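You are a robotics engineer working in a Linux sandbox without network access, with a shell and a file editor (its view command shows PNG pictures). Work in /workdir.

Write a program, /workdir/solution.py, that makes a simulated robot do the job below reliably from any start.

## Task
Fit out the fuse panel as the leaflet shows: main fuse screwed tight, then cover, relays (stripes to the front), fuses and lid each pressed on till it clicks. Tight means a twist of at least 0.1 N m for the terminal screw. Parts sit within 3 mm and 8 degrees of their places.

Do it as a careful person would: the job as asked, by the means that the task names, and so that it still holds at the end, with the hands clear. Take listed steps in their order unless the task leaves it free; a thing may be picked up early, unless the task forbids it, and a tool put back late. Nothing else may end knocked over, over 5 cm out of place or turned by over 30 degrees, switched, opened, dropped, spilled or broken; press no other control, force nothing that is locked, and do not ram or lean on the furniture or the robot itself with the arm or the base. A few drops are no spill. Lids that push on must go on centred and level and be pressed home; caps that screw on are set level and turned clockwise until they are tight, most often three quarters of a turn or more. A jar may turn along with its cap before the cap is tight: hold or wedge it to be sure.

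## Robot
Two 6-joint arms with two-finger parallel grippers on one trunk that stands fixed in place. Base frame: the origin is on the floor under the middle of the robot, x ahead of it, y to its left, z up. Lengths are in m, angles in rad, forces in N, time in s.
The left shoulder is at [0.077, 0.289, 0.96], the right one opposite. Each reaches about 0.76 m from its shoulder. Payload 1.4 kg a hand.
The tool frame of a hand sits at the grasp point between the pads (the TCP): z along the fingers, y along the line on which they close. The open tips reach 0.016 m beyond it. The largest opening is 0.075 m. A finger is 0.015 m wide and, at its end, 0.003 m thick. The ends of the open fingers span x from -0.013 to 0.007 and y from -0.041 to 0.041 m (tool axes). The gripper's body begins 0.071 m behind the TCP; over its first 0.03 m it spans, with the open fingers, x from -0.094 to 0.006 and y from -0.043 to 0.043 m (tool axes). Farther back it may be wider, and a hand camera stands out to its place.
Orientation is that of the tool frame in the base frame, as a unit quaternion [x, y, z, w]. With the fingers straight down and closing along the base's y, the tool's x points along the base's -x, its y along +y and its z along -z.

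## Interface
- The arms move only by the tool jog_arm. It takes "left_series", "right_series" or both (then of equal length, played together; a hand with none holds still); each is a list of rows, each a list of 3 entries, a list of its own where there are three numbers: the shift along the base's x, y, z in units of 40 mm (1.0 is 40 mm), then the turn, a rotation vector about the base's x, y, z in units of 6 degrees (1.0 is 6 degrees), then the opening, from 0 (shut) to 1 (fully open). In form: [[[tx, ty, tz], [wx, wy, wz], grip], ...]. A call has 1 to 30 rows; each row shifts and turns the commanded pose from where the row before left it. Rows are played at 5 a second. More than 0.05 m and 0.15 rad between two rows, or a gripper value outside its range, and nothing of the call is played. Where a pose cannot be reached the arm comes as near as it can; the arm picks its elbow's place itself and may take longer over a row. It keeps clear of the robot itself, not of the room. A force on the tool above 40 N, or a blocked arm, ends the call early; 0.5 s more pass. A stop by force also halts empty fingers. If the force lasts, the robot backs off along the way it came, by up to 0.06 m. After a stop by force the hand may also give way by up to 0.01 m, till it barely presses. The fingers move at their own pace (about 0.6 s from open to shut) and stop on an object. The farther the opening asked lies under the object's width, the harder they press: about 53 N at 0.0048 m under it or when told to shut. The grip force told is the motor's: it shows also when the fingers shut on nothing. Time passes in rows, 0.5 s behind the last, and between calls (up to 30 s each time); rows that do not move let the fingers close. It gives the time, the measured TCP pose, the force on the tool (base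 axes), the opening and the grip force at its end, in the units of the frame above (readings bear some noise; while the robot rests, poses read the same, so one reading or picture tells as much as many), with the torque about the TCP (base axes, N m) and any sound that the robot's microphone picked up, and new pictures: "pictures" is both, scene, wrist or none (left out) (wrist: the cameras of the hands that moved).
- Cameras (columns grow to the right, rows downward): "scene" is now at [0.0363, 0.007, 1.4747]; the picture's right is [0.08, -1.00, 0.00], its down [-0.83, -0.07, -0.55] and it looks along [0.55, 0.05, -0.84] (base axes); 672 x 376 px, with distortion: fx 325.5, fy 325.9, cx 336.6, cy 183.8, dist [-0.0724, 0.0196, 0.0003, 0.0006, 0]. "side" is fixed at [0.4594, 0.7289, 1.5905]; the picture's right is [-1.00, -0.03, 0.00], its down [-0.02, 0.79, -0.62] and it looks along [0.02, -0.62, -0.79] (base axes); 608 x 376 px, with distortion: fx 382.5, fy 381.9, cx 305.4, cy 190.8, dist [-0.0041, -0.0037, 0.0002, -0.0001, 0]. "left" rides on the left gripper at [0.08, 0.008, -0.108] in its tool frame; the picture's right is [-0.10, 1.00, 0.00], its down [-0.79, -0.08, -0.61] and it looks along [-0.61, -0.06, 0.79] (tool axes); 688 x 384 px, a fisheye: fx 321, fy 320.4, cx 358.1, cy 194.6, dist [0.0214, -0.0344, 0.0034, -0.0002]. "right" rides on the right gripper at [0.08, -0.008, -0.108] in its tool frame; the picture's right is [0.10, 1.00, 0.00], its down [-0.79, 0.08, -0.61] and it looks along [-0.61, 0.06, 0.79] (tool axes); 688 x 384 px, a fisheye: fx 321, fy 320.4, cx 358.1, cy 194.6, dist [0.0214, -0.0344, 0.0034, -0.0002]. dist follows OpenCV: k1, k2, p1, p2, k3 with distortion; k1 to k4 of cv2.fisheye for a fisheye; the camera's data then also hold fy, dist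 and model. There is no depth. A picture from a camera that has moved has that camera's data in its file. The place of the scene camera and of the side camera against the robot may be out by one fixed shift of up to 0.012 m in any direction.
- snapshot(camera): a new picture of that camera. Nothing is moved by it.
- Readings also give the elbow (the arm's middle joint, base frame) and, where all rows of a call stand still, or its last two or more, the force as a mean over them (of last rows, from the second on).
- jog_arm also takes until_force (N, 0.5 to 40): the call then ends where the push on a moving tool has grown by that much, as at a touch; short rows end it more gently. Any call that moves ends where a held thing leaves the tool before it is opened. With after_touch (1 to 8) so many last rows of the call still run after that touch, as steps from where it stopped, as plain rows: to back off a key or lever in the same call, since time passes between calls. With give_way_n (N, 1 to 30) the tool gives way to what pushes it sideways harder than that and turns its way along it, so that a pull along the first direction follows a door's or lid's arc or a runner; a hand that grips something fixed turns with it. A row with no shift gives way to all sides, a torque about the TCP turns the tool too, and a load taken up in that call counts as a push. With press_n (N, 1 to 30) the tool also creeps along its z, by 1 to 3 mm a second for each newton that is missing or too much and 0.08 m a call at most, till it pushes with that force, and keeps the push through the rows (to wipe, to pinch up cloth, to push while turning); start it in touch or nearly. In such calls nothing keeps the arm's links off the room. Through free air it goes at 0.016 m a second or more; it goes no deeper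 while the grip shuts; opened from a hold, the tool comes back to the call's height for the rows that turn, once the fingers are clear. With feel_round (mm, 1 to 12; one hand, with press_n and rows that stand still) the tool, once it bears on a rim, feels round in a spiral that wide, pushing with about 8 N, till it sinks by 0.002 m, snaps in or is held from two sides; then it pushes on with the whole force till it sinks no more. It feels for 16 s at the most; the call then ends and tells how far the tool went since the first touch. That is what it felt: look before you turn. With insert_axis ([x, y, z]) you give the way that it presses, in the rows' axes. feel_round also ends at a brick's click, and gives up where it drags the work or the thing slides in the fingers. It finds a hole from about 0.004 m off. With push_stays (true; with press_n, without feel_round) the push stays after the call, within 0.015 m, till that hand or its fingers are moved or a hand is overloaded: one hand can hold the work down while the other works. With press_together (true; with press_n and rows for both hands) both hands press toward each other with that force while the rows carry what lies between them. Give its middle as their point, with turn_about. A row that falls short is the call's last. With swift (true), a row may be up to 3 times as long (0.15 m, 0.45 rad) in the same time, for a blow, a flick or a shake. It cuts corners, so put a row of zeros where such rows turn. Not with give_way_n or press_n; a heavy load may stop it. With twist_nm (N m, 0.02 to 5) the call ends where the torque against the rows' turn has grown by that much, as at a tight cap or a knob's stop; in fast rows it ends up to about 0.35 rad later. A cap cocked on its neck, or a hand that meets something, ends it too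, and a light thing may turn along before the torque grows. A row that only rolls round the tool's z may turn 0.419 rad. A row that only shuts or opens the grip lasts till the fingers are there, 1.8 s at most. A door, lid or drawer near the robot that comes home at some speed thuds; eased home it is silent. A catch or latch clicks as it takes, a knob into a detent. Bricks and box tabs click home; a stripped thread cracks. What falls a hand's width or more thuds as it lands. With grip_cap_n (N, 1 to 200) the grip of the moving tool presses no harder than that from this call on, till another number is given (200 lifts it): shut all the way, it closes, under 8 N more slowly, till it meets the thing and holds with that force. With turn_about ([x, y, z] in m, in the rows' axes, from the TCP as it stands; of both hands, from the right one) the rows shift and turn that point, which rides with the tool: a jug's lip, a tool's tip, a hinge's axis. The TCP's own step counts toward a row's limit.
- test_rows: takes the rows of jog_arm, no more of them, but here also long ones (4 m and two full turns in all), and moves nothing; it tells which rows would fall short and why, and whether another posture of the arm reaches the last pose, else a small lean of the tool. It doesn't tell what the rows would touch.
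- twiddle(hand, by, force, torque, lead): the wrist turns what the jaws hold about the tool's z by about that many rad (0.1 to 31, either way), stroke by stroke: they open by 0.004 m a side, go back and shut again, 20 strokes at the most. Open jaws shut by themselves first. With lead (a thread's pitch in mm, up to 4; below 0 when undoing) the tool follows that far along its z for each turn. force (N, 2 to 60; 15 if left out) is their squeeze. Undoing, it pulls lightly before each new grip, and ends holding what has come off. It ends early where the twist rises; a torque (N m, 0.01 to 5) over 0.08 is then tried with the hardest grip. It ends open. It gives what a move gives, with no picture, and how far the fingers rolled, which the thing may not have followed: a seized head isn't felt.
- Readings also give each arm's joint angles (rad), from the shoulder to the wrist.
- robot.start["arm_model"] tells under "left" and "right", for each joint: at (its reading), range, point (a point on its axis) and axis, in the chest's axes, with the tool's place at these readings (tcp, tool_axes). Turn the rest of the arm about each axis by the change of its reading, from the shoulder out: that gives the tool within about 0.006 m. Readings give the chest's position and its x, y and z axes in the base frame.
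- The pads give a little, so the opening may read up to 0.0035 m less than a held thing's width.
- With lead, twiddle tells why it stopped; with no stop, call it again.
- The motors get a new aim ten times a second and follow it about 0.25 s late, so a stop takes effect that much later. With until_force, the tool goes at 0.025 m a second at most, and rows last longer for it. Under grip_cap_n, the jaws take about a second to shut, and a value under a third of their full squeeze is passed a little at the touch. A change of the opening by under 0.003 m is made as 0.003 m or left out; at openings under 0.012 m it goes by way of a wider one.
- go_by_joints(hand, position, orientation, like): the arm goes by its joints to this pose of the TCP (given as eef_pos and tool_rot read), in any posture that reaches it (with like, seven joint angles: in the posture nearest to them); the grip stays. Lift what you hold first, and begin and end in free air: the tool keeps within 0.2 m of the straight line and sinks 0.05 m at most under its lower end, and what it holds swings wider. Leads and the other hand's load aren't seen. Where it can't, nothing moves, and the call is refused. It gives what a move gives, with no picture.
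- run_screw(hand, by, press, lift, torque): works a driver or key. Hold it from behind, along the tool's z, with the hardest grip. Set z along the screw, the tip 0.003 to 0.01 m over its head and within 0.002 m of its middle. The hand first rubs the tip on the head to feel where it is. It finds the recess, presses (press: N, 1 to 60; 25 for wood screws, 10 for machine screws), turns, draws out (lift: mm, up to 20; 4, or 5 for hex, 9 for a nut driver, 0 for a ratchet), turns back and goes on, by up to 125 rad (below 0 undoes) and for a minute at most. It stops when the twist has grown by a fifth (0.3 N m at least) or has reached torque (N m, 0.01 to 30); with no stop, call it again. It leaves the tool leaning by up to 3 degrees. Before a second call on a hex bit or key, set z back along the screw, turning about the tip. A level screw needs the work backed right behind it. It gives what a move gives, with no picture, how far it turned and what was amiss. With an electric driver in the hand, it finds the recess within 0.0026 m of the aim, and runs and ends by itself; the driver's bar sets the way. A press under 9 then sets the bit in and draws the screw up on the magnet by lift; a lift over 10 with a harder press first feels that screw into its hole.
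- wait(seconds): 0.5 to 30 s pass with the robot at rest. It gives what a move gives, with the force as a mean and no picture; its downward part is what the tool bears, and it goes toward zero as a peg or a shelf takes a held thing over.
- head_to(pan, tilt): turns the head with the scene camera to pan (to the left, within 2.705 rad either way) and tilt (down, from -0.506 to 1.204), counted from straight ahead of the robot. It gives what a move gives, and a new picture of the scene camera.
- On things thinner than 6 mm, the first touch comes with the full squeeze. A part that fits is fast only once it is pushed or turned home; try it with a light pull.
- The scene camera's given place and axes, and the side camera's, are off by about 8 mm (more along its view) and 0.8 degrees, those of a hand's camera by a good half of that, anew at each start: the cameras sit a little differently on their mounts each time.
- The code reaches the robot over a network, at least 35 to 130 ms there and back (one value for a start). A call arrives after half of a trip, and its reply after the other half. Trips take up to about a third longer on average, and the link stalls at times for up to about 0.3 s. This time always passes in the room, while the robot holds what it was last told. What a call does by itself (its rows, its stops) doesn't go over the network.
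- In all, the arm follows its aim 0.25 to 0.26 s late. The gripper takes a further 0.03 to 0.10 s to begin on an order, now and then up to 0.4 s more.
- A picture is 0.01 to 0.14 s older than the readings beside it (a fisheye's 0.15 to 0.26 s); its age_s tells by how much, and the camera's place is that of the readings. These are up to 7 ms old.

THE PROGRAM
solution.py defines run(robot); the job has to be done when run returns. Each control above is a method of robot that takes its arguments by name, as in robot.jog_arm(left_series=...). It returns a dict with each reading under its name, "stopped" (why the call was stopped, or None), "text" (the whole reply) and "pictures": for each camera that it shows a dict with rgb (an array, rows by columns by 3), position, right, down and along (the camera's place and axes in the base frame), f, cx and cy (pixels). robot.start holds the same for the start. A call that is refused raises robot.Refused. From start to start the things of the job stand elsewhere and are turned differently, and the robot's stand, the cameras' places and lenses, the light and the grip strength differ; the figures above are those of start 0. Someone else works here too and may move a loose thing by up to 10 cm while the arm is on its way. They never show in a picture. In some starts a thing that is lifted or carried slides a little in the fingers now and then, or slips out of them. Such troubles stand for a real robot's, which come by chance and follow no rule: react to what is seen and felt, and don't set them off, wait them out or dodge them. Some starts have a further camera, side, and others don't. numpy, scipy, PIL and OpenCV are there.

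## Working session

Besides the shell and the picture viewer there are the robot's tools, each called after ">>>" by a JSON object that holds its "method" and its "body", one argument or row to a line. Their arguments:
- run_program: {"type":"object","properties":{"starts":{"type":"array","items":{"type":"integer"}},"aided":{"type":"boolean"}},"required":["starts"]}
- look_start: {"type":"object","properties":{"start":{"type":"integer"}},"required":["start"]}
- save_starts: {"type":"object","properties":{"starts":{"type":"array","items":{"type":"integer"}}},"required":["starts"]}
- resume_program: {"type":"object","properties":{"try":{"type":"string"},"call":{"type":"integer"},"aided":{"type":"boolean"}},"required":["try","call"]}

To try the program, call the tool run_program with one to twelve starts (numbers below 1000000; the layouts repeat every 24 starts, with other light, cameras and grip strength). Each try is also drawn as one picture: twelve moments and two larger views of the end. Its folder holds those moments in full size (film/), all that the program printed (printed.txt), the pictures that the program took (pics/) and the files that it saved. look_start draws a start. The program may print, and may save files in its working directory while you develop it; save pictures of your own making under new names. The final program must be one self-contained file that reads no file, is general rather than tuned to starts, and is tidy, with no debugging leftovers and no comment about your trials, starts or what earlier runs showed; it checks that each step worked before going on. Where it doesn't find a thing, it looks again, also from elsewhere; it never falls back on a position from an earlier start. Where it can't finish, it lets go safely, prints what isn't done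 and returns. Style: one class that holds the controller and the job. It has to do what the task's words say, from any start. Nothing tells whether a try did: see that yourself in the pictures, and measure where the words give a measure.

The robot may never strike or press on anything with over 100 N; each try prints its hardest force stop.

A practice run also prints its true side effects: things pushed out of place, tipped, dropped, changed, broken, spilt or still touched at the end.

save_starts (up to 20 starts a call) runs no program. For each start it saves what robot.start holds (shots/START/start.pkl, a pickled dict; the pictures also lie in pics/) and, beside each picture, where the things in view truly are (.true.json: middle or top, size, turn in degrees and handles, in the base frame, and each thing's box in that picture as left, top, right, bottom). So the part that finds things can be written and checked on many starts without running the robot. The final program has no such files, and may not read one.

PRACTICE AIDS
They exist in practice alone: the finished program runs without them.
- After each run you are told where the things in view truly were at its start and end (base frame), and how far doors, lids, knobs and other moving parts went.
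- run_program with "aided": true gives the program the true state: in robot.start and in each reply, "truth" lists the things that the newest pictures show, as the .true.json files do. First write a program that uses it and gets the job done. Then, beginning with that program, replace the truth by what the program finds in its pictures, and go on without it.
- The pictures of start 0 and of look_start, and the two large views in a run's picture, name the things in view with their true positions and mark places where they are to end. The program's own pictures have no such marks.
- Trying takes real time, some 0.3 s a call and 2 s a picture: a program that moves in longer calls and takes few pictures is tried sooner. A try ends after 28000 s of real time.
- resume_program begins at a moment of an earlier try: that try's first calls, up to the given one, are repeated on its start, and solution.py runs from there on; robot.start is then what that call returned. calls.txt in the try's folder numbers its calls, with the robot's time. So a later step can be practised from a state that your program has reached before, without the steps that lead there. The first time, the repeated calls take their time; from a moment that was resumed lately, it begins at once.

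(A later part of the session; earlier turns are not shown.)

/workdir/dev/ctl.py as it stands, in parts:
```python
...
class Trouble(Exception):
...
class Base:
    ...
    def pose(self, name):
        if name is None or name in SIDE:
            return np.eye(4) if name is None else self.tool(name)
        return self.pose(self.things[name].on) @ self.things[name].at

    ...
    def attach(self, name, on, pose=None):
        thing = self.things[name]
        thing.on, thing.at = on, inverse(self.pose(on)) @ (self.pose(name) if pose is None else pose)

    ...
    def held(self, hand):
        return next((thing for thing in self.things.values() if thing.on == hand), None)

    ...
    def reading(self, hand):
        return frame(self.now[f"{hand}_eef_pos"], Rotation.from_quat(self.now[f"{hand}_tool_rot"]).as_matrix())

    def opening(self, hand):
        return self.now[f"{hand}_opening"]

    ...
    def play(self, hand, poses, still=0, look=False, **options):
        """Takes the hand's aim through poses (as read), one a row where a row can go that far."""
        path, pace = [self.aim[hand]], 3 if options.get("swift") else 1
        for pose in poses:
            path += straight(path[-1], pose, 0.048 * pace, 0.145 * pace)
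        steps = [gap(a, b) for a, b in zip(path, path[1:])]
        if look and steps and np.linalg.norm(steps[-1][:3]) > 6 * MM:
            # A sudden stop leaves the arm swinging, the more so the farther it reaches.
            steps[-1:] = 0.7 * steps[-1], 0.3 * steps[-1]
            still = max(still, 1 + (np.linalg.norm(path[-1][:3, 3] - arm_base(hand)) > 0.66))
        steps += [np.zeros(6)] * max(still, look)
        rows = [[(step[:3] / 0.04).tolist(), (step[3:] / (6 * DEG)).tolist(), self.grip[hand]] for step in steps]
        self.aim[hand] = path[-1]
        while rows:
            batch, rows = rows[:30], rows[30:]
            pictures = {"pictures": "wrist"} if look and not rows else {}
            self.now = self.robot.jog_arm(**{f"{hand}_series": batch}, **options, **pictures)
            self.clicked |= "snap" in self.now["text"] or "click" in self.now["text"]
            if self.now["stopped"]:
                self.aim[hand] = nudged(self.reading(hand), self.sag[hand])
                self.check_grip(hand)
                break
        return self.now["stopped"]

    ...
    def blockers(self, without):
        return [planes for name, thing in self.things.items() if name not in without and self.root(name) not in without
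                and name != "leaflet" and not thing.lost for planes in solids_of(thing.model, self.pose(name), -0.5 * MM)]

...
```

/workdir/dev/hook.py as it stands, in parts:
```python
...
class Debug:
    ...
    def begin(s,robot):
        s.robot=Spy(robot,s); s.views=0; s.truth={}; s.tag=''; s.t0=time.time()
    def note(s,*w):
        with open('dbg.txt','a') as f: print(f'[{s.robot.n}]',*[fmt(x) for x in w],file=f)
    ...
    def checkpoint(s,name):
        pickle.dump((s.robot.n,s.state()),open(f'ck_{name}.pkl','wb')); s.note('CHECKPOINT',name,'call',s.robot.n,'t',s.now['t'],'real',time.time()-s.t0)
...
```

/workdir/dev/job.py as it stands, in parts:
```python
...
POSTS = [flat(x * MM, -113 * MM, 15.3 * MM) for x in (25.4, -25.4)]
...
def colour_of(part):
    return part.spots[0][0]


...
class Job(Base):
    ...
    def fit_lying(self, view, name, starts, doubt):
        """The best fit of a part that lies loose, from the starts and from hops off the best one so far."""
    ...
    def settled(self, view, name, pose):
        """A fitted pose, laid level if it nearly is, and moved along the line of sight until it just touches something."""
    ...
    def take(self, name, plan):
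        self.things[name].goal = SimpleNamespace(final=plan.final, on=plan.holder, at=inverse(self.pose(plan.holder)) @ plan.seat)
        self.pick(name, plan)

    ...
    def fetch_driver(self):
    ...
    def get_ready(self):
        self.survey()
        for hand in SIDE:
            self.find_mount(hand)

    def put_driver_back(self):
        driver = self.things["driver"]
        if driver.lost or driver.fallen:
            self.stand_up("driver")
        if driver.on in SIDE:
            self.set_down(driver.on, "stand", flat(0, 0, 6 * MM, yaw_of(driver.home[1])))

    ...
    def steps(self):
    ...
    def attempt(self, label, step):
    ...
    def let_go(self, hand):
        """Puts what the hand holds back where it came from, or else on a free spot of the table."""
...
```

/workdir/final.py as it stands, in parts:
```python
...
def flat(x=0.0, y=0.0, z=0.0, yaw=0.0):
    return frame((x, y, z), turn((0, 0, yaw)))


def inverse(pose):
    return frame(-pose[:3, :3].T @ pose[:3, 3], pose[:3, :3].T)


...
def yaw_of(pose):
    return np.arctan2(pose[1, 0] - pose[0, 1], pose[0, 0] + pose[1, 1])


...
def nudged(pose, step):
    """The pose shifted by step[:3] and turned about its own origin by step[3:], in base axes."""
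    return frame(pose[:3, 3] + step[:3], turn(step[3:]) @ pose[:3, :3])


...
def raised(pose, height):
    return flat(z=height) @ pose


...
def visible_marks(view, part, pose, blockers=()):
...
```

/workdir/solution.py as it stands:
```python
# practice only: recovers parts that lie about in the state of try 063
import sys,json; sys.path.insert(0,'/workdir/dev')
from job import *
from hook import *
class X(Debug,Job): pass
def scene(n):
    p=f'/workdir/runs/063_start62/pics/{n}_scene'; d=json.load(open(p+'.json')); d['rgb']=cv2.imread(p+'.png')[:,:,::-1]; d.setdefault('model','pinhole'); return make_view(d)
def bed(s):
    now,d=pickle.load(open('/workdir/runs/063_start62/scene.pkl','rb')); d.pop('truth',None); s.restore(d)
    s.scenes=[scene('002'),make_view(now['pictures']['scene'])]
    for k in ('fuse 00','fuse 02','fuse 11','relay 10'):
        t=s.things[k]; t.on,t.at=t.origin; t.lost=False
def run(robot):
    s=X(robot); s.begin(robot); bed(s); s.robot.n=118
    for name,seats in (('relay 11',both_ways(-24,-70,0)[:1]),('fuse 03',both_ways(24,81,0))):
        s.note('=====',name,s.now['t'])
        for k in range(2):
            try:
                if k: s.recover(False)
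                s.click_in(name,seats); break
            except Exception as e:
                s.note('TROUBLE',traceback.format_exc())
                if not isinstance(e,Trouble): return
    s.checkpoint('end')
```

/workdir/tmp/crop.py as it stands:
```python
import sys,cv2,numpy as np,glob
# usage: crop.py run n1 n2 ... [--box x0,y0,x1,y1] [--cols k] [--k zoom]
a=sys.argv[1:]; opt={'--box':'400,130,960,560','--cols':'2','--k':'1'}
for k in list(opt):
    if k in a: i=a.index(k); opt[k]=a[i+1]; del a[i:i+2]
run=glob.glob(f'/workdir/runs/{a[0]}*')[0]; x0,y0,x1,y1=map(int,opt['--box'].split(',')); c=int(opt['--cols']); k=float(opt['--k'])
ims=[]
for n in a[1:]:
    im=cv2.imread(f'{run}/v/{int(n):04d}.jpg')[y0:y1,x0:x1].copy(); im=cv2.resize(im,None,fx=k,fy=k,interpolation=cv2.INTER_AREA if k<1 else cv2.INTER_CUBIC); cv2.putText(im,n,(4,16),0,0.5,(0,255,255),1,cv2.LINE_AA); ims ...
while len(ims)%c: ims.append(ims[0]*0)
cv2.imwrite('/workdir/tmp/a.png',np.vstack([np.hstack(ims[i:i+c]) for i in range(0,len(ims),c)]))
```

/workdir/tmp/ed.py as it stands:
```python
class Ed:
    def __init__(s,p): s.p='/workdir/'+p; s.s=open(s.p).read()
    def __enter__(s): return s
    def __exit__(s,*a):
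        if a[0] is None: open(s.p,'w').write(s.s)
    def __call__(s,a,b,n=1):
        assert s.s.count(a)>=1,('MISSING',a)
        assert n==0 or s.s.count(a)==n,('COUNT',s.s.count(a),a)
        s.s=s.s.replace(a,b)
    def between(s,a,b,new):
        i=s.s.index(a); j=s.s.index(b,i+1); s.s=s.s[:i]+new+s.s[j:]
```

```bash
cd /workdir && python tmp/crop.py 065 125 130 161 162 163 170 171 176 178 --box 380,120,1000,620 --cols 3 --k 0.8; tail -12 runs/065*/dbg.txt | cut -c1-150
```

```text
                 ~~~~~~~~~~^^^^^^^^^^^^^
  File "/workdir/dev/job.py", line 711, in fetch
    self.stand_up(name, places if kind_word(name) == "fuse" else ())
    ~~~~~~~~~~~~~^^^^^^^^^^^^^^^^^^^^^^^^^^^^^^^^^^^^^^^^^^^^^^^^^^^
  File "/workdir/dev/job.py", line 694, in stand_up
    self.set_down(thing.on, thing.goal.on, thing.goal.at)
    ~~~~~~~~~~~~~^^^^^^^^^^^^^^^^^^^^^^^^^^^^^^^^^^^^^^^^
  File "/workdir/dev/job.py", line 685, in set_down
    raise Trouble(f"the {thing.name} sticks in the {on}")
ctl.Trouble: the fuse 03 sticks in the fuse rack

[179] CHECKPOINT end call 179 t 540.20 real 624.79
```

View /workdir/tmp/a.png

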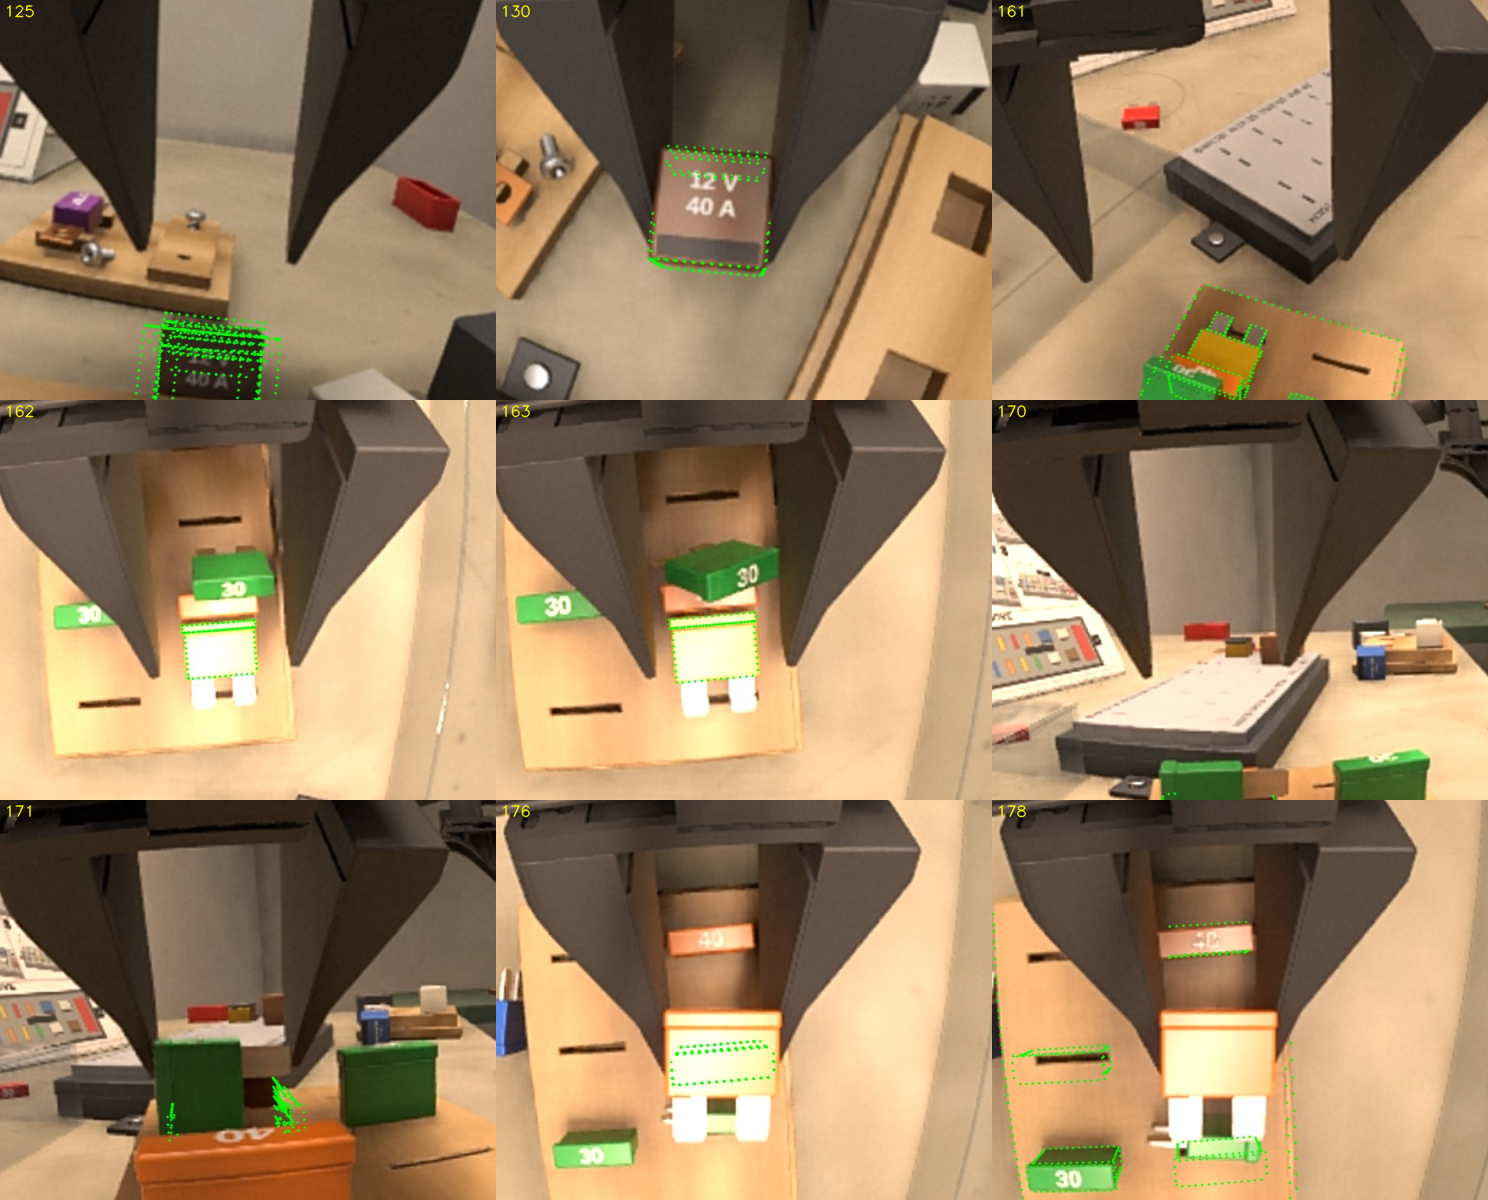

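```bash
cd /workdir && cat > tmp/e5.py <<'EOF'
import sys; sys.path.insert(0,'/workdir/tmp')
from ed import Ed
with Ed('dev/job.py') as e:
    e('''        thing = self.things[name]
        fit = self.fit_lying(view, name, [thing.at], np.array([3, 2]))
        if fit.match < 0.4:
            thing.found = False
            raise Trouble(f"the {name} does not lie where it was seen")
        thing.at = self.settled(view, name, fit.pose)
''','''        thing = self.things[name]
        if len(visible_marks(view, thing.model, thing.at, self.blockers([name]))) > 40:
            fit = self.fit_lying(view, name, [thing.at], np.array([3, 2]))
            if fit.match < 0.4 or fit.count < 15:
                raise Trouble(f"the {name} does not lie where it was seen")
            thing.at = self.settled(view, name, fit.pose)
''')
    e('''                if not plan:
                    break
                self.take(name, plan)
        raise Trouble(f"no grasp stands''','''                thing.found = False
                if not plan:
                    break
                self.take(name, plan)
        raise Trouble(f"no grasp stands''')
EOF
python tmp/e5.py; cat > dev/exp_fall.py <<'EOF'
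# practice only: lets one part at a time go on its way, to exercise the recovery
import sys; sys.path.insert(0,'/workdir/dev')
from job import *
from hook import *
LISTS={28:(8,12,'driver'),51:(7,13,9),32:(1,14,11),73:('driver',15,16)}
class Abort(BaseException): pass
class X(Debug,Job):
    armed=False
    def travel(s,hand,goal,look=False):
        if not (s.armed and s.held(hand)): return super().travel(hand,goal,look)
        real=s.robot; s.armed=False
        class P:
            def jog_arm(_,**kw):
                rows=kw[f'{hand}_series']; k=int(s.rng.integers(1,max(len(rows)-3,2)))
                g=min((s.opening(hand)+0.012)/0.075,1)
                rows=[[a,b,c if i<k else g] for i,(a,b,c) in enumerate(rows[:k+2])]+[[[0,0,0],[0,0,0],g]]*2
                s.now=real.jog_arm(**{f'{hand}_series':rows}); s.grip[hand]=g
                s.aim[hand]=nudged(s.reading(hand),s.sag[hand])
                th=s.held(hand); s.attach(th.name,None); th.lost=True
                s.note('DROP',th.name,'row',k,'of',len(kw[f'{hand}_series']),s.pose(th.name)[:3,3]*1e3)
                raise Trouble('let go for practice')
        s.robot=P(); P.n=real.n
        try: super().travel(hand,goal,look)
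        finally: s.robot=real
    def recover(s,afresh):
        s.count+=1
        if s.count>3: raise Abort
        super().recover(afresh)
    def driver(s):
        if s.armed:
            hand=s.fetch_driver(); s.travel(hand,raised(s.pose('panel')@POSTS[0],0.04)@flat(yaw=yaw_of(s.pose('driver')))@inverse(s.things['driver'].at))
        s.put_driver_back()
    def next_of(s,word,colour):
        parts=[t for n,t in s.things.items() if n.startswith(word+' ') and n[-1].isdigit() and colour_of(t.model)==colour and not t.fast]
        return min(parts,key=lambda t:t.on==word+' rack').name
def run(robot):
    start=int(os.getcwd().split('start')[-1])
    s=X(robot); s.begin(robot); s.rng=np.random.default_rng(start)
    try:
        s.get_ready(); steps=list(s.steps())
        for k in LISTS[start]:
            s.count=0; s.armed=True; label,f=('driver',s.driver) if k=='driver' else steps[k]
            s.note('=====',label,s.now['t'],'cpu',time.process_time(),'real',time.time()-s.t0)
            if s.now['t']>520: break
            try: s.note('RESULT',label,s.attempt(label,f))
            except Abort:
                s.note('RESULT',label,'given up')
                for hand in filter(s.held,SIDE): s.let_go(hand)
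    except Exception: s.note(traceback.format_exc())
    s.checkpoint('end')
EOF
cp dev/exp_fall.py solution.py; python -c "import solution"; env | grep -i thread
```

```text
(no output)
```

>>> {"method": "run_program", "body": {
  "starts": [28,51,32,73],
  "aided": true
}}

```text
start 28: the program ran to its end; ended at 780 s after 126 calls; force stops 0; side effects: none; picture: runs/066_start28/film.png
truly, at the start (base frame, m): main fuse middle [0.676, -0.053, 0.763], turned -95.0 degrees; green fuse middle [0.475, 0.275, 0.771], turned -90.0 degrees; yellow fuse middle [0.426, 0.311, 0.771], turned -90.0 degrees; red fuse middle [0.427, 0.203, 0.771], turned -90.0 degrees; orange fuse middle [0.475, 0.239, 0.771], turned -90.0 degrees; blue fuse middle [0.427, 0.275, 0.771], turned -90.0 degrees; orange fuse middle [0.474, 0.311, 0.771], turned -90.0 degrees; yellow fuse middle [0.475, 0.203, 0.771], turned -90.0 degrees; green fuse middle [0.427, 0.239, 0.771], turned -90.0 degrees; blue relay middle [0.509, -0.198, 0.773], turned -179.0 degrees; white relay middle [0.455, -0.138, 0.773], turned -89.0 degrees; white relay middle [0.507, -0.138, 0.773], turned -89.0 degrees; brown relay middle [0.457, -0.198, 0.773], turned 1.0 degrees; terminal screw middle [0.649, -0.109, 0.76], turned -95.0 degrees; terminal screw middle [0.693, -0.113, 0.76], turned -95.0 degrees; terminal cover middle [0.656, -0.198, 0.755], turned -112.0 degrees
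truly, at the end (base frame, m): main fuse middle [0.677, -0.054, 0.763], turned -95.0 degrees; green fuse middle [0.745, 0.094, 0.754], turned -166.0 degrees; yellow fuse middle [0.426, 0.311, 0.771], turned -90.0 degrees; red fuse middle [0.427, 0.203, 0.771], turned -90.0 degrees; orange fuse middle [0.475, 0.239, 0.771], turned -90.0 degrees; blue fuse middle [0.427, 0.275, 0.771], turned -90.0 degrees; orange fuse middle [0.474, 0.311, 0.771], turned -90.0 degrees; yellow fuse middle [0.475, 0.203, 0.771], turned -90.0 degrees; green fuse middle [0.427, 0.239, 0.771], turned -90.0 degrees; blue relay middle [0.717, 0.034, 0.754], turned -118.0 degrees; white relay middle [0.455, -0.138, 0.773], turned -89.0 degrees; white relay middle [0.507, -0.138, 0.773], turned -89.0 degrees; brown relay middle [0.457, -0.198, 0.773], turned 1.0 degrees; terminal screw middle [0.649, -0.109, 0.76], turned -95.0 degrees; terminal screw middle [0.693, -0.113, 0.76], turned -95.0 degrees; terminal cover middle [0.656, -0.198, 0.755], turned -112.0 degrees
a blue relay: let go for practice
a blue relay: no grasp stands the relay 01 up
a blue relay: no grasp stands the relay 01 up
a blue relay: no grasp stands the relay 01 up
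a green fuse: let go for practice
a green fuse: no grasp stands the fuse 01 up
a green fuse: no grasp stands the fuse 01 up
a green fuse: no grasp stands the fuse 01 up
driver: let go for practice
driver: the driver does not lie where it was seen
driver: the driver is lost
driver: the driver is lost

start 51: the program ran to its end; ended at 557 s after 122 calls; force stops 0; side effects: none; picture: runs/066_start51/film.png
truly, at the start (base frame, m): main fuse middle [0.572, -0.172, 0.761], turned -133.0 degrees; green fuse middle [0.446, 0.337, 0.771], turned -103.0 degrees; yellow fuse middle [0.407, 0.383, 0.771], turned -103.0 degrees; red fuse middle [0.383, 0.278, 0.771], turned -103.0 degrees; orange fuse middle [0.438, 0.302, 0.771], turned -103.0 degrees; blue fuse middle [0.399, 0.348, 0.771], turned -103.0 degrees; orange fuse middle [0.454, 0.373, 0.771], turned -103.0 degrees; yellow fuse middle [0.43, 0.267, 0.771], turned -103.0 degrees; green fuse middle [0.391, 0.313, 0.771], turned -103.0 degrees; blue relay middle [0.42, -0.234, 0.773], turned -168.0 degrees; white relay middle [0.356, -0.186, 0.773], turned -78.0 degrees; white relay middle [0.407, -0.175, 0.773], turned -78.0 degrees; brown relay middle [0.369, -0.245, 0.773], turned 12.0 degrees; terminal screw middle [0.512, -0.226, 0.76], turned -122.0 degrees; terminal cover middle [0.64, -0.38, 0.755], turned -180.0 degrees; fuse panel lid middle [0.587, 0.348, 0.772], turned -96.0 degrees
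truly, at the end (base frame, m): main fuse middle [0.572, -0.172, 0.761], turned -133.0 degrees; green fuse middle [0.446, 0.337, 0.771], turned -103.0 degrees; yellow fuse middle [0.407, 0.383, 0.771], turned -103.0 degrees; red fuse middle [0.383, 0.278, 0.771], turned -103.0 degrees; orange fuse middle [0.438, 0.302, 0.771], turned -103.0 degrees; blue fuse middle [0.399, 0.348, 0.771], turned -103.0 degrees; orange fuse middle [0.454, 0.372, 0.771], turned -103.0 degrees; yellow fuse middle [0.376, 0.03, 0.744], turned 137.0 degrees; green fuse middle [0.391, 0.313, 0.771], turned -103.0 degrees; blue relay middle [0.42, -0.234, 0.773], turned -168.0 degrees; white relay middle [0.356, -0.186, 0.773], turned -78.0 degrees; white relay middle [0.663, -0.073, 0.754], turned -65.0 degrees; brown relay middle [0.369, -0.245, 0.773], turned 12.0 degrees; terminal screw middle [0.512, -0.226, 0.76], turned -122.0 degrees; terminal screw middle [0.549, -0.249, 0.76], turned -122.0 degrees; terminal cover middle [0.515, -0.103, 0.785], turned -90.0 degrees
the cover: let go for practice
a yellow fuse: let go for practice
a yellow fuse: no grasp stands the fuse 03 up
a yellow fuse: no grasp stands the fuse 03 up
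a yellow fuse: no grasp stands the fuse 03 up
a white relay: let go for practice
a white relay: no grasp stands the relay 00 up
a white relay: no grasp stands the relay 00 up
a white relay: no grasp stands the relay 00 up

start 32: the program ran to its end; ended at 548 s after 132 calls; force stops 0; side effects: none; picture: runs/066_start32/film.png
truly, at the start (base frame, m): main fuse middle [0.532, -0.176, 0.763], turned -105.0 degrees; green fuse middle [0.378, 0.296, 0.771], turned -87.0 degrees; yellow fuse middle [0.328, 0.329, 0.771], turned -87.0 degrees; red fuse middle [0.334, 0.221, 0.771], turned -87.0 degrees; orange fuse middle [0.38, 0.26, 0.771], turned -87.0 degrees; blue fuse middle [0.33, 0.293, 0.771], turned -87.0 degrees; orange fuse middle [0.376, 0.332, 0.771], turned -87.0 degrees; yellow fuse middle [0.382, 0.224, 0.771], turned -87.0 degrees; green fuse middle [0.332, 0.257, 0.771], turned -87.0 degrees; blue relay middle [0.385, -0.249, 0.773], turned -168.0 degrees; white relay middle [0.321, -0.201, 0.773], turned -78.0 degrees; white relay middle [0.372, -0.19, 0.773], turned -78.0 degrees; brown relay middle [0.334, -0.26, 0.773], turned 12.0 degrees; terminal screw middle [0.495, -0.226, 0.76], turned -105.0 degrees; terminal cover middle [0.431, -0.353, 0.755], turned -115.0 degrees; fuse panel lid middle [0.545, 0.321, 0.772], turned -80.0 degrees
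truly, at the end (base frame, m): main fuse middle [0.451, -0.156, 0.751], turned 122.0 degrees; green fuse middle [0.378, 0.296, 0.771], turned -86.0 degrees; yellow fuse middle [0.328, 0.329, 0.771], turned -87.0 degrees; red fuse middle [0.489, 0.06, 0.775], turned 90.0 degrees; orange fuse middle [0.38, 0.26, 0.771], turned -86.0 degrees; blue fuse middle [0.329, 0.293, 0.771], turned -87.0 degrees; orange fuse middle [0.376, 0.332, 0.771], turned -86.0 degrees; yellow fuse middle [0.382, 0.224, 0.771], turned -86.0 degrees; green fuse middle [0.334, 0.241, 0.77], turned 94.0 degrees; blue relay middle [0.385, -0.249, 0.773], turned -168.0 degrees; white relay middle [0.321, -0.201, 0.773], turned -78.0 degrees; white relay middle [0.372, -0.19, 0.773], turned -78.0 degrees; brown relay middle [0.441, -0.06, 0.778], turned -90.0 degrees; terminal screw middle [0.495, -0.226, 0.76], turned -105.0 degrees; terminal screw middle [0.538, -0.238, 0.76], turned -105.0 degrees; terminal cover middle [0.431, -0.353, 0.755], turned -115.0 degrees
laying the main fuse: let go for practice
laying the main fuse: no grasp stands the main fuse up
laying the main fuse: no grasp stands the main fuse up
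laying the main fuse: no grasp stands the main fuse up
a red fuse: let go for practice
a brown relay: let go for practice

start 73: the program ran to its end; ended at 693 s after 145 calls; force stops 0; side effects: none; picture: runs/066_start73/film.png
truly, at the start (base frame, m): main fuse middle [0.762, -0.164, 0.763], turned -107.0 degrees; green fuse middle [0.527, 0.325, 0.771], turned -108.0 degrees; yellow fuse middle [0.493, 0.375, 0.771], turned -108.0 degrees; red fuse middle [0.459, 0.272, 0.771], turned -108.0 degrees; orange fuse middle [0.516, 0.291, 0.771], turned -108.0 degrees; blue fuse middle [0.482, 0.341, 0.771], turned -108.0 degrees; orange fuse middle [0.539, 0.359, 0.771], turned -108.0 degrees; yellow fuse middle [0.504, 0.257, 0.771], turned -108.0 degrees; green fuse middle [0.47, 0.306, 0.771], turned -108.0 degrees; blue relay middle [0.536, -0.233, 0.773], turned -144.0 degrees; white relay middle [0.459, -0.215, 0.773], turned -54.0 degrees; white relay middle [0.501, -0.184, 0.773], turned -54.0 degrees; brown relay middle [0.494, -0.264, 0.773], turned 36.0 degrees; terminal screw middle [0.724, -0.213, 0.76], turned -107.0 degrees; terminal screw middle [0.766, -0.226, 0.76], turned -107.0 degrees; terminal cover middle [0.678, -0.324, 0.755], turned -112.0 degrees
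truly, at the end (base frame, m): main fuse middle [0.762, -0.164, 0.763], turned -107.0 degrees; green fuse middle [0.527, 0.325, 0.771], turned -108.0 degrees; yellow fuse middle [0.493, 0.375, 0.771], turned -108.0 degrees; red fuse middle [0.459, 0.272, 0.771], turned -108.0 degrees; orange fuse middle [0.516, 0.291, 0.771], turned -108.0 degrees; blue fuse middle [0.539, 0.355, 0.77], turned 74.0 degrees; orange fuse middle [0.61, 0.212, 0.757], turned 121.0 degrees; yellow fuse middle [0.504, 0.257, 0.771], turned -108.0 degrees; green fuse middle [0.47, 0.307, 0.771], turned -108.0 degrees; blue relay middle [0.536, -0.233, 0.773], turned -144.0 degrees; white relay middle [0.459, -0.215, 0.773], turned -54.0 degrees; white relay middle [0.501, -0.184, 0.773], turned -54.0 degrees; brown relay middle [0.494, -0.264, 0.773], turned 36.0 degrees; terminal screw middle [0.724, -0.213, 0.76], turned -107.0 degrees; terminal screw middle [0.766, -0.226, 0.76], turned -107.0 degrees; terminal cover middle [0.678, -0.324, 0.755], turned -112.0 degrees
driver: let go for practice
driver: the right arm has no free way to its goal
driver: the right arm has no free way to its goal
driver: the right arm has no free way to its goal
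a orange fuse: let go for practice
a orange fuse: no grasp stands the fuse 00 up
a orange fuse: no grasp stands the fuse 00 up
a orange fuse: no grasp stands the fuse 00 up
a blue fuse: let go for practice
a blue fuse: the fingers did not shut on the fuse 11
a blue fuse: the fingers did not shut on the fuse 11
a blue fuse: the fingers did not shut on the fuse 11
```

```bash
cd /workdir; for d in runs/066*; do echo $d; grep -E "=====|TROUBLE|RESULT|DROP|MOVED|SLID|pick|<<|Error|File|fallen|sighting|CHECK|peck" $d/dbg.txt | grep -v "jog_arm [0-9.]*  stops so" | cut -c1-130; done
```

```text
runs/066_start28
[6] ===== a blue relay 11.70 cpu 4.38 real 21.65
[11] pick relay 01 right tilt 63.00 heading 1.18 margin 0.50
[16] DROP relay 01 row 12 of 22 [604.64 -22.94 845.92]
[17] TROUBLE a blue relay let go for practice 
[22] fallen relay 01 []
[22] sighting relay 01 [735.00  24.00 740.00] 0.98
[30] fallen relay 01 [(0.69, 386, [-1.0, 0.04, 0.04]), (0.69, 385, [-1.0, 0.04, 0.04]), (0.69, 383, [-1.0, 0.04, 0.04]), (0.67, 37
[30] TROUBLE a blue relay no grasp stands the relay 01 up 
[36] fallen relay 01 [(0.68, 375, [0.02, 1.0, 0.04]), (0.68, 375, [0.03, 1.0, 0.04]), (0.68, 374, [0.02, 1.0, 0.04]), (0.69, 369, 
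[36] TROUBLE a blue relay no grasp stands the relay 01 up 
[42] fallen relay 01 [(0.71, 381, [-1.0, 0.01, 0.05]), (0.71, 376, [-1.0, 0.01, 0.05]), (0.71, 376, [-1.0, 0.01, 0.05]), (0.68, 37
[42] TROUBLE a blue relay no grasp stands the relay 01 up 
[42] RESULT a blue relay given up
[42] ===== a green fuse 196.40 cpu 148.05 real 449.99
[43] pick fuse 01 left tilt 25.00 heading -0.0148 margin 1.03
[48] DROP fuse 01 row 6 of 10 [582.96 159.52 806.68]
[49] TROUBLE a green fuse let go for practice 
[55] fallen fuse 01 []
[55] sighting fuse 01 [743.00  94.00 740.00] 0.55
[58] fallen fuse 01 [(0.53, 197, [0.52, 0.82, -0.24]), (0.51, 187, [-0.53, -0.82, -0.24]), (0.5, 182, [0.54, 0.81, -0.25]), (0.48,
[58] TROUBLE a green fuse no grasp stands the fuse 01 up 
[63] fallen fuse 01 [(0.48, 236, [0.39, 0.85, -0.37]), (0.46, 232, [0.39, 0.84, -0.38]), (0.47, 223, [0.51, -0.84, -0.17]), (0.46,
[63] TROUBLE a green fuse no grasp stands the fuse 01 up 
[68] fallen fuse 01 [(0.56, 213, [0.54, 0.84, 0.0]), (0.55, 212, [0.54, 0.84, 0.0]), (0.55, 210, [-0.53, -0.85, 0.0]), (0.55, 209,
[68] TROUBLE a green fuse no grasp stands the fuse 01 up 
[68] RESULT a green fuse given up
[68] ===== driver 336.00 cpu 210.45 real 833.75
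[70] pick driver right tilt 45.00 heading 1.21 margin 0.51
[76] DROP driver row 2 of 11 [ 497.86 -270.45  820.23]
[77] TROUBLE driver let go for practice 
[82] fallen driver [(0.43, 155, [0.03, 0.63, -0.78]), (0.39, 147, [-0.53, 0.01, -0.85]), (0.4, 143, [0.11, 0.51, -0.85]), (0.41, 1
[82] sighting driver [351.00 658.00 740.00] 0.91
[86] fallen driver [(0.24, 108, [-0.97, -0.1, 0.24]), (0.24, 108, [0.97, 0.06, 0.25]), (0.23, 108, [-0.97, -0.06, 0.25]), (0.23, 1
[86] sighting driver [ 489.00 -356.00  740.00] 0.50
[90] fallen driver [(0.56, 180, [0.02, 0.44, -0.9]), (0.52, 168, [-0.04, -0.44, -0.9]), (0.45, 147, [-0.42, 0.0, -0.91]), (0.34, 1
[90] pick driver right tilt 56.56 heading 40.36 margin 0.42
[91] TROUBLE driver the driver does not lie where it was seen 
[97] fallen driver [(0.45, 224, [0.23, -0.56, -0.8]), (0.4, 213, [0.56, 0.43, -0.71]), (0.4, 210, [-0.55, -0.43, -0.71]), (0.36, 1
[97] sighting driver [351.00 658.00 740.00] 0.92
[101] fallen driver [(0.24, 101, [0.9, 0.13, 0.41]), (0.23, 101, [-0.9, -0.13, 0.41]), (0.23, 100, [0.11, -0.95, 0.3]), (0.21, 105
[101] sighting driver [ 489.00 -356.00  740.00] 0.51
[105] fallen driver [(0.38, 188, [0.54, 0.21, -0.82]), (0.38, 183, [-0.54, -0.21, -0.82]), (0.35, 179, [-0.61, -0.22, -0.76]), (0.
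[105] sighting driver [ 367.00 -660.00  740.00] 0.0883
[106]    << jog_arm 609.40  right hand out of reach, approached as far as the arm can: row 12 (row 12: the arm would meet the robo
[107]    << jog_arm 611.00  right hand out of reach, approached as far as the arm can: row 1 (row 1: the arm would meet the robot'
[108]    << jog_arm 612.80  right hand out of reach, approached as far as the arm can: row 1 (row 1: the arm would meet the robot'
[108] fallen driver [(0.4, 210, [-0.16, -0.93, 0.32]), (0.4, 208, [0.18, 0.93, 0.32]), (0.42, 169, [-0.06, 0.04, 1.0]), (0.41, 170
[108] TROUBLE driver the driver is lost 
[113] fallen driver [(0.35, 178, [0.63, 0.32, -0.71]), (0.33, 173, [-0.64, -0.29, -0.71]), (0.29, 153, [1.0, 0.09, -0.03]), (0.28,
[113] sighting driver [351.00 658.00 740.00] 0.90
[117] fallen driver [(0.34, 97, [-0.38, 0.69, -0.61]), (0.34, 98, [0.4, -0.68, -0.61]), (0.34, 95, [0.4, -0.68, -0.62]), (0.34, 95
[117] sighting driver [ 373.00 -660.00  740.00] 0.74
[121] fallen driver [(0.2, 102, [-0.99, -0.05, 0.14]), (0.19, 100, [-0.03, 0.99, 0.17]), (0.19, 98, [0.99, 0.04, 0.14]), (0.17, 92
[121] sighting driver [ 489.00 -356.00  740.00] 0.50
[124] fallen driver [(0.42, 216, [-0.49, -0.35, -0.8]), (0.42, 216, [0.49, 0.35, -0.8]), (0.41, 215, [0.49, 0.35, -0.8]), (0.41, 2
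[125]    << jog_arm 778.60  right hand out of reach, approached as far as the arm can: row 15 (row 15: the arm would meet the robo
[126]    << jog_arm 780.20  right hand out of reach, approached as far as the arm can: row 1 (row 1: the arm would meet the robot'
[126] fallen driver [(0.36, 101, [-0.1, 0.99, -0.02]), (0.35, 98, [-0.1, 0.99, -0.03]), (0.34, 98, [0.1, -0.99, -0.03]), (0.34, 97
[126] TROUBLE driver the driver is lost 
[126] RESULT driver given up
[126] CHECKPOINT end call 126 t 780.20 real 2056.98
runs/066_start32
[7] ===== laying the main fuse 14.70 cpu 4.11 real 25.50
[12] pick main fuse right tilt 15.00 heading -12.85 margin 0.43
[17] DROP main fuse row 4 of 8 [ 478.90 -106.79  811.68]
[18] TROUBLE laying the main fuse let go for practice 
[24] fallen main fuse [(0.82, 347, [0.29, 0.07, -0.96]), (0.81, 350, [-0.3, -0.08, -0.95]), (0.81, 346, [0.3, 0.08, -0.95]), (0.81
[27] fallen main fuse [(0.88, 435, [-0.31, -0.03, -0.95]), (0.88, 435, [0.31, 0.03, -0.95]), (0.88, 434, [0.31, 0.03, -0.95]), (0.
[27] TROUBLE laying the main fuse no grasp stands the main fuse up 
[33] fallen main fuse [(0.88, 440, [-0.3, -0.02, -0.95]), (0.88, 440, [0.3, 0.03, -0.95]), (0.87, 438, [-0.3, -0.03, -0.95]), (0.8
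[33] TROUBLE laying the main fuse no grasp stands the main fuse up 
[38] fallen main fuse [(0.9, 430, [0.31, 0.02, -0.95]), (0.9, 430, [0.31, 0.02, -0.95]), (0.9, 430, [-0.31, -0.03, -0.95]), (0.9, 
[38] TROUBLE laying the main fuse no grasp stands the main fuse up 
[38] RESULT laying the main fuse given up
[38] ===== a red fuse 182.50 cpu 164.99 real 441.63
[44] pick fuse 13 left tilt 15.00 heading 5.10 margin 0.66
[49] DROP fuse 13 row 2 of 13 [391.24 179.67 825.45]
[50] TROUBLE a red fuse let go for practice 
[56] fallen fuse 13 [(0.69, 152, [0.04, -0.99, 0.12]), (0.69, 151, [-0.04, 0.99, 0.12]), (0.73, 138, [-0.06, 0.98, 0.18]), (0.73, 
[59] fallen fuse 13 [(0.72, 187, [0.09, -0.99, 0.1]), (0.71, 187, [0.09, -0.99, 0.1]), (0.71, 187, [-0.09, 0.99, 0.1]), (0.69, 192
[59] pick fuse 13 left tilt -29.07 heading 96.95 margin 0.60
[68] peck [0.00 0.00] [0.00 0.00] [-0.42  1.34 11.63] ('truth-est', array([-2.80,  5.69,  1.41]), 'tilt', 3, 'est', np.float64(0.7
[69] peck [ 0.00 -1.00] [ 0.30 -0.94] [ 0.08  1.20 12.47] ('truth-est', array([-2.41,  5.83,  1.41]), 'tilt', 3, 'est', np.float64
[70] peck [0.00 0.00] [ 0.24 -1.94] [ 0.14  0.67 12.22] ('truth-est', array([-2.32,  5.23,  1.14]), 'tilt', 3, 'est', np.float64(0
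[71] peck [ 0.00 -1.75] [ 0.14 -2.40] [-0.15 -2.00 10.36] ('truth-est', array([-2.35,  4.21,  1.06]), 'tilt', 3, 'est', np.float64
[74] pick fuse 13 left tilt 15.00 heading 4.90 margin 0.65
[82] peck [0.00 0.00] [0.00 0.00] [-0.17  0.19  7.50] ('truth-est', array([-8.12,  3.95,  0.42]), 'tilt', 0, 'est', np.float64(0.4
[84]    << jog_arm 369.90  heard: snap
[87] RESULT a red fuse True
[87] ===== a brown relay 372.70 cpu 225.79 real 1097.55
[89] pick relay 11 right tilt 15.00 heading 104.40 margin 0.38
[94] DROP relay 11 row 16 of 22 [452.94 -65.94 833.78]
[95] TROUBLE a brown relay let go for practice 
[100] fallen relay 11 []
[100] sighting relay 11 [385.00 154.00 740.00] 0.60
[104] fallen relay 11 [(0.74, 375, [1.0, -0.02, 0.01]), (0.73, 374, [1.0, -0.02, 0.01]), (0.73, 373, [1.0, -0.02, 0.01]), (0.72, 3
[104] pick relay 11 left tilt 50.00 heading -17.31 margin 0.27
[110] SLID [ 0.31  0.12 -2.03] [-0.01  0.01 -0.01]
[116] fallen relay 11 [(0.87, 326, [0.01, -0.0, 1.0]), (0.87, 326, [0.01, -0.0, 1.0]), (0.87, 326, [0.01, -0.0, 1.0]), (0.62, 349,
[117] pick relay 11 left tilt 20.00 heading -132.74 margin 0.35
[125] peck [0.00 0.00] [0.00 0.00] [0.31 0.14 7.48] ('truth-est', array([-12.64,   3.67,   1.41]), 'tilt', 0, 'est', np.float64(0.
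[129]    << jog_arm 544.90  heard: snap
[132] RESULT a brown relay True
[132] CHECKPOINT end call 132 t 547.90 real 1578.56
runs/066_start51
[7] ===== the cover 14.80 cpu 4.44 real 25.72
[12] pick cover right tilt 50.00 heading -58.81 margin 0.53
[18] DROP cover row 4 of 13 [ 638.68 -381.17  831.45]
[19] TROUBLE the cover let go for practice 
[24] fallen cover [(0.79, 397, [-0.01, -0.0, 1.0]), (0.79, 396, [0.01, 0.0, 1.0]), (0.79, 396, [-0.01, -0.0, 1.0]), (0.79, 396, [0
[25] pick cover right tilt 45.00 heading -52.80 margin 0.44
[33] peck [0.00 0.00] [0.00 0.00] [-1.73 -0.49 12.61] ('truth-est', array([2.03, 6.24, 1.17]), 'tilt', 1, 'est', np.float64(0.4))
[37]    << jog_arm 124.00  heard: snap
[40] RESULT the cover True
[40] ===== a yellow fuse 127.10 cpu 60.12 real 263.64
[46] pick fuse 03 left tilt 20.00 heading -13.19 margin 0.90
[51] DROP fuse 03 row 8 of 12 [534.44  84.42 806.25]
[52] TROUBLE a yellow fuse let go for practice 
[58] fallen fuse 03 [(0.66, 281, [-0.04, -1.0, 0.03]), (0.66, 281, [0.04, 1.0, 0.03]), (0.67, 276, [-0.04, -1.0, 0.03]), (0.66, 27
[58] pick fuse 03 left tilt 20.00 heading -83.35 margin 0.45
[65]    << jog_arm 223.50 stopped in row 7 (left hand): the force on the tool changed by as much as was asked; the commanded pose 
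[71] fallen fuse 03 [(0.62, 267, [-0.15, -0.99, -0.08]), (0.62, 266, [-0.14, -0.98, -0.1]), (0.62, 266, [0.14, 0.98, -0.1]), (0.62
[71] TROUBLE a yellow fuse no grasp stands the fuse 03 up 
[76] fallen fuse 03 [(0.57, 249, [-0.15, -0.98, -0.11]), (0.55, 242, [-0.16, -0.98, -0.11]), (0.56, 241, [-0.16, -0.98, -0.1]), (0
[76] TROUBLE a yellow fuse no grasp stands the fuse 03 up 
[82] fallen fuse 03 [(0.62, 271, [0.03, 0.97, -0.24]), (0.62, 271, [-0.03, -0.97, -0.24]), (0.62, 270, [0.03, 0.97, -0.24]), (0.62
[82] pick fuse 03 right tilt 13.91 heading 71.67 margin 0.79
[89]    << jog_arm 367.50 stopped in row 7 (right hand): the force on the tool changed by as much as was asked; the commanded pose
[95] fallen fuse 03 [(0.61, 308, [0.04, -0.89, -0.45]), (0.61, 307, [-0.04, 0.89, -0.45]), (0.61, 305, [0.04, -0.89, -0.45]), (0.6
[95] TROUBLE a yellow fuse no grasp stands the fuse 03 up 
[95] RESULT a yellow fuse given up
[95] ===== a white relay 384.90 cpu 358.36 real 1148.91
[97] pick relay 00 right tilt 25.00 heading 12.03 margin 0.87
[102] DROP relay 00 row 8 of 12 [537.06 -66.49 811.29]
[103] TROUBLE a white relay let go for practice 
[109] fallen relay 00 []
[109] sighting relay 00 [679.00 -76.00 740.00] 1.00
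[112] fallen relay 00 [(0.73, 399, [-1.0, -0.01, 0.03]), (0.73, 397, [-1.0, -0.01, 0.03]), (0.72, 395, [-1.0, -0.01, 0.03]), (0.67
[112] TROUBLE a white relay no grasp stands the relay 00 up 
[117] fallen relay 00 [(0.72, 394, [-1.0, -0.01, 0.04]), (0.72, 394, [-1.0, -0.01, 0.04]), (0.72, 393, [-1.0, -0.01, 0.04]), (0.66
[117] TROUBLE a white relay no grasp stands the relay 00 up 
[122] fallen relay 00 [(0.76, 404, [-1.0, -0.02, 0.05]), (0.73, 386, [-1.0, -0.02, 0.05]), (0.73, 385, [-1.0, -0.02, 0.05]), (0.65
[122] TROUBLE a white relay no grasp stands the relay 00 up 
[122] RESULT a white relay given up
[122] CHECKPOINT end call 122 t 557.00 real 1664.41
runs/066_start73
[7] ===== driver 14.60 cpu 4.11 real 25.70
[12] pick driver right tilt 50.00 heading 17.80 margin 0.96
[18] DROP driver row 6 of 11 [ 639.48 -189.21  823.26]
[19] TROUBLE driver let go for practice 
[24] fallen driver [(0.58, 316, [-0.99, -0.15, 0.03]), (0.58, 316, [-0.99, -0.15, 0.03]), (0.58, 315, [-0.99, -0.15, 0.03]), (0.58
[24] pick driver right tilt 26.76 heading 54.62 margin 0.60
[25] MOVED driver [ -3.43 -10.87   6.20] 3.67
[28] fallen driver [(0.37, 191, [-0.99, 0.13, -0.06]), (0.36, 185, [-0.99, 0.13, -0.05]), (0.36, 183, [0.99, -0.13, -0.05]), (0.35
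[28] sighting driver [ 650.00 -168.00  740.00] 0.74
[31] fallen driver [(0.68, 371, [0.99, 0.07, 0.12]), (0.68, 370, [-0.99, -0.06, 0.12]), (0.67, 365, [0.99, 0.02, 0.13]), (0.67, 36
[31] pick driver right tilt 31.70 heading 58.70 margin 0.55
[36] TROUBLE driver the right arm has no free way to its goal 
[41]    << jog_arm 218.30 stopped in row 6 (right hand): the force on the tool changed by as much as was asked; the commanded pose
[48] fallen driver [(0.67, 370, [0.99, 0.07, 0.12]), (0.67, 369, [0.99, 0.07, 0.12]), (0.66, 368, [0.99, 0.07, 0.12]), (0.66, 367,
[48] pick driver right tilt 31.85 heading 60.92 margin 0.58
[53] TROUBLE driver the right arm has no free way to its goal 
[54] TROUBLE driver the right arm has no free way to its goal 
[54] RESULT driver given up
[59] ===== a orange fuse 302.80 cpu 233.98 real 825.78
[65] pick fuse 00 left tilt 45.00 heading -18.71 margin 0.98
[70] DROP fuse 00 row 7 of 18 [647.90 198.65 835.24]
[71] TROUBLE a orange fuse let go for practice 
[76] fallen fuse 00 [(0.76, 365, [-0.02, 0.01, -1.0]), (0.75, 364, [-0.02, 0.01, -1.0]), (0.75, 364, [0.02, -0.01, -1.0]), (0.75, 
[76] TROUBLE a orange fuse no grasp stands the fuse 00 up 
[81] fallen fuse 00 [(0.79, 352, [-0.01, -0.01, -1.0]), (0.79, 352, [0.01, 0.01, -1.0]), (0.78, 350, [0.01, 0.01, -1.0]), (0.78, 3
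[81] TROUBLE a orange fuse no grasp stands the fuse 00 up 
[86] fallen fuse 00 [(0.73, 326, [0.01, 0.02, -1.0]), (0.72, 324, [-0.01, -0.02, -1.0]), (0.72, 323, [0.01, 0.02, -1.0]), (0.72, 3
[86] TROUBLE a orange fuse no grasp stands the fuse 00 up 
[86] RESULT a orange fuse given up
[86] ===== a blue fuse 450.90 cpu 794.64 real 1766.45
[86] pick fuse 11 left tilt 25.00 heading -18.65 margin 1.06
[91] DROP fuse 11 row 8 of 14 [606.10 131.83 836.42]
[92] TROUBLE a blue fuse let go for practice 
[97] fallen fuse 11 [(0.74, 268, [0.02, 1.0, 0.01]), (0.74, 267, [-0.02, -1.0, 0.01]), (0.74, 267, [-0.02, -1.0, 0.01]), (0.73, 26
[100] fallen fuse 11 [(0.65, 297, [0.04, 0.99, 0.14]), (0.65, 295, [-0.04, -0.99, 0.14]), (0.64, 295, [0.04, 0.99, 0.14]), (0.64, 
[100] pick fuse 11 left tilt 17.95 heading -50.17 margin 0.60
[107]    << jog_arm 580.60 stopped in row 7 (left hand): the force on the tool changed by as much as was asked; the commanded pose
[112] fallen fuse 11 [(0.85, 381, [0.05, 1.0, 0.02]), (0.85, 380, [-0.05, -1.0, 0.02]), (0.84, 379, [-0.05, -1.0, 0.02]), (0.84, 3
[112] pick fuse 11 left tilt -30.00 heading -112.51 margin 0.31
[121] peck [0.00 0.00] [0.00 0.00] [-0.78 -0.06 10.79] ('truth-est', array([-10.21, -13.84,   3.00]), 'tilt', 3, 'est', np.float64
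[124] pick fuse 11 left tilt 25.00 heading -18.60 margin 0.95
[129] TROUBLE a blue fuse the fingers did not shut on the fuse 11 
[132] pick fuse 11 left tilt 25.00 heading -18.72 margin 0.96
[137] TROUBLE a blue fuse the fingers did not shut on the fuse 11 
[140] pick fuse 11 left tilt 25.00 heading -18.73 margin 0.95
[145] TROUBLE a blue fuse the fingers did not shut on the fuse 11 
[145] RESULT a blue fuse given up
[145] CHECKPOINT end call 145 t 693.20 real 2262.11
```

```bash
cd /workdir && cat > tmp/multi.py <<'EOF'
import sys,cv2,numpy as np,glob
# usage: multi.py run:start:n ... [--box] [--cols] [--k]
a=sys.argv[1:]; opt={'--box':'300,100,1060,700','--cols':'4','--k':'0.55'}
for k in list(opt):
    if k in a: i=a.index(k); opt[k]=a[i+1]; del a[i:i+2]
x0,y0,x1,y1=map(int,opt['--box'].split(',')); c=int(opt['--cols']); k=float(opt['--k']); ims=[]
for w in a:
    r,st,ns=w.split(':')
    for n in ns.split(','):
        im=cv2.imread(f'/workdir/runs/{r}_start{st}/v/{int(n):04d}.jpg')
        if im is None: im=np.zeros((768,1376,3),np.uint8)
        im=cv2.resize(im[y0:y1,x0:x1],None,fx=k,fy=k,interpolation=cv2.INTER_AREA if k<1 else cv2.INTER_CUBIC); cv2.putText(im,f'{st}:{n}',(4,16),0,0.5,(0,255,255),1,cv2.LINE_AA); ims.append(im)
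while len(ims)%c: ims.append(ims[0]*0)
cv2.imwrite('/workdir/tmp/a.png',np.vstack([np.hstack(ims[i:i+c]) for i in range(0,len(ims),c)]))
EOF
python tmp/multi.py 066:28:30,58,90,89 066:32:27 066:51:58,71,95,112 066:73:24,31,76,121,125,126,131
```

```text
[ WARN:0@0.153] global loadsave.cpp:275 findDecoder imread_('/workdir/runs/066_start73/v/0131.jpg'): can't open/read file: check file path/integrity
```

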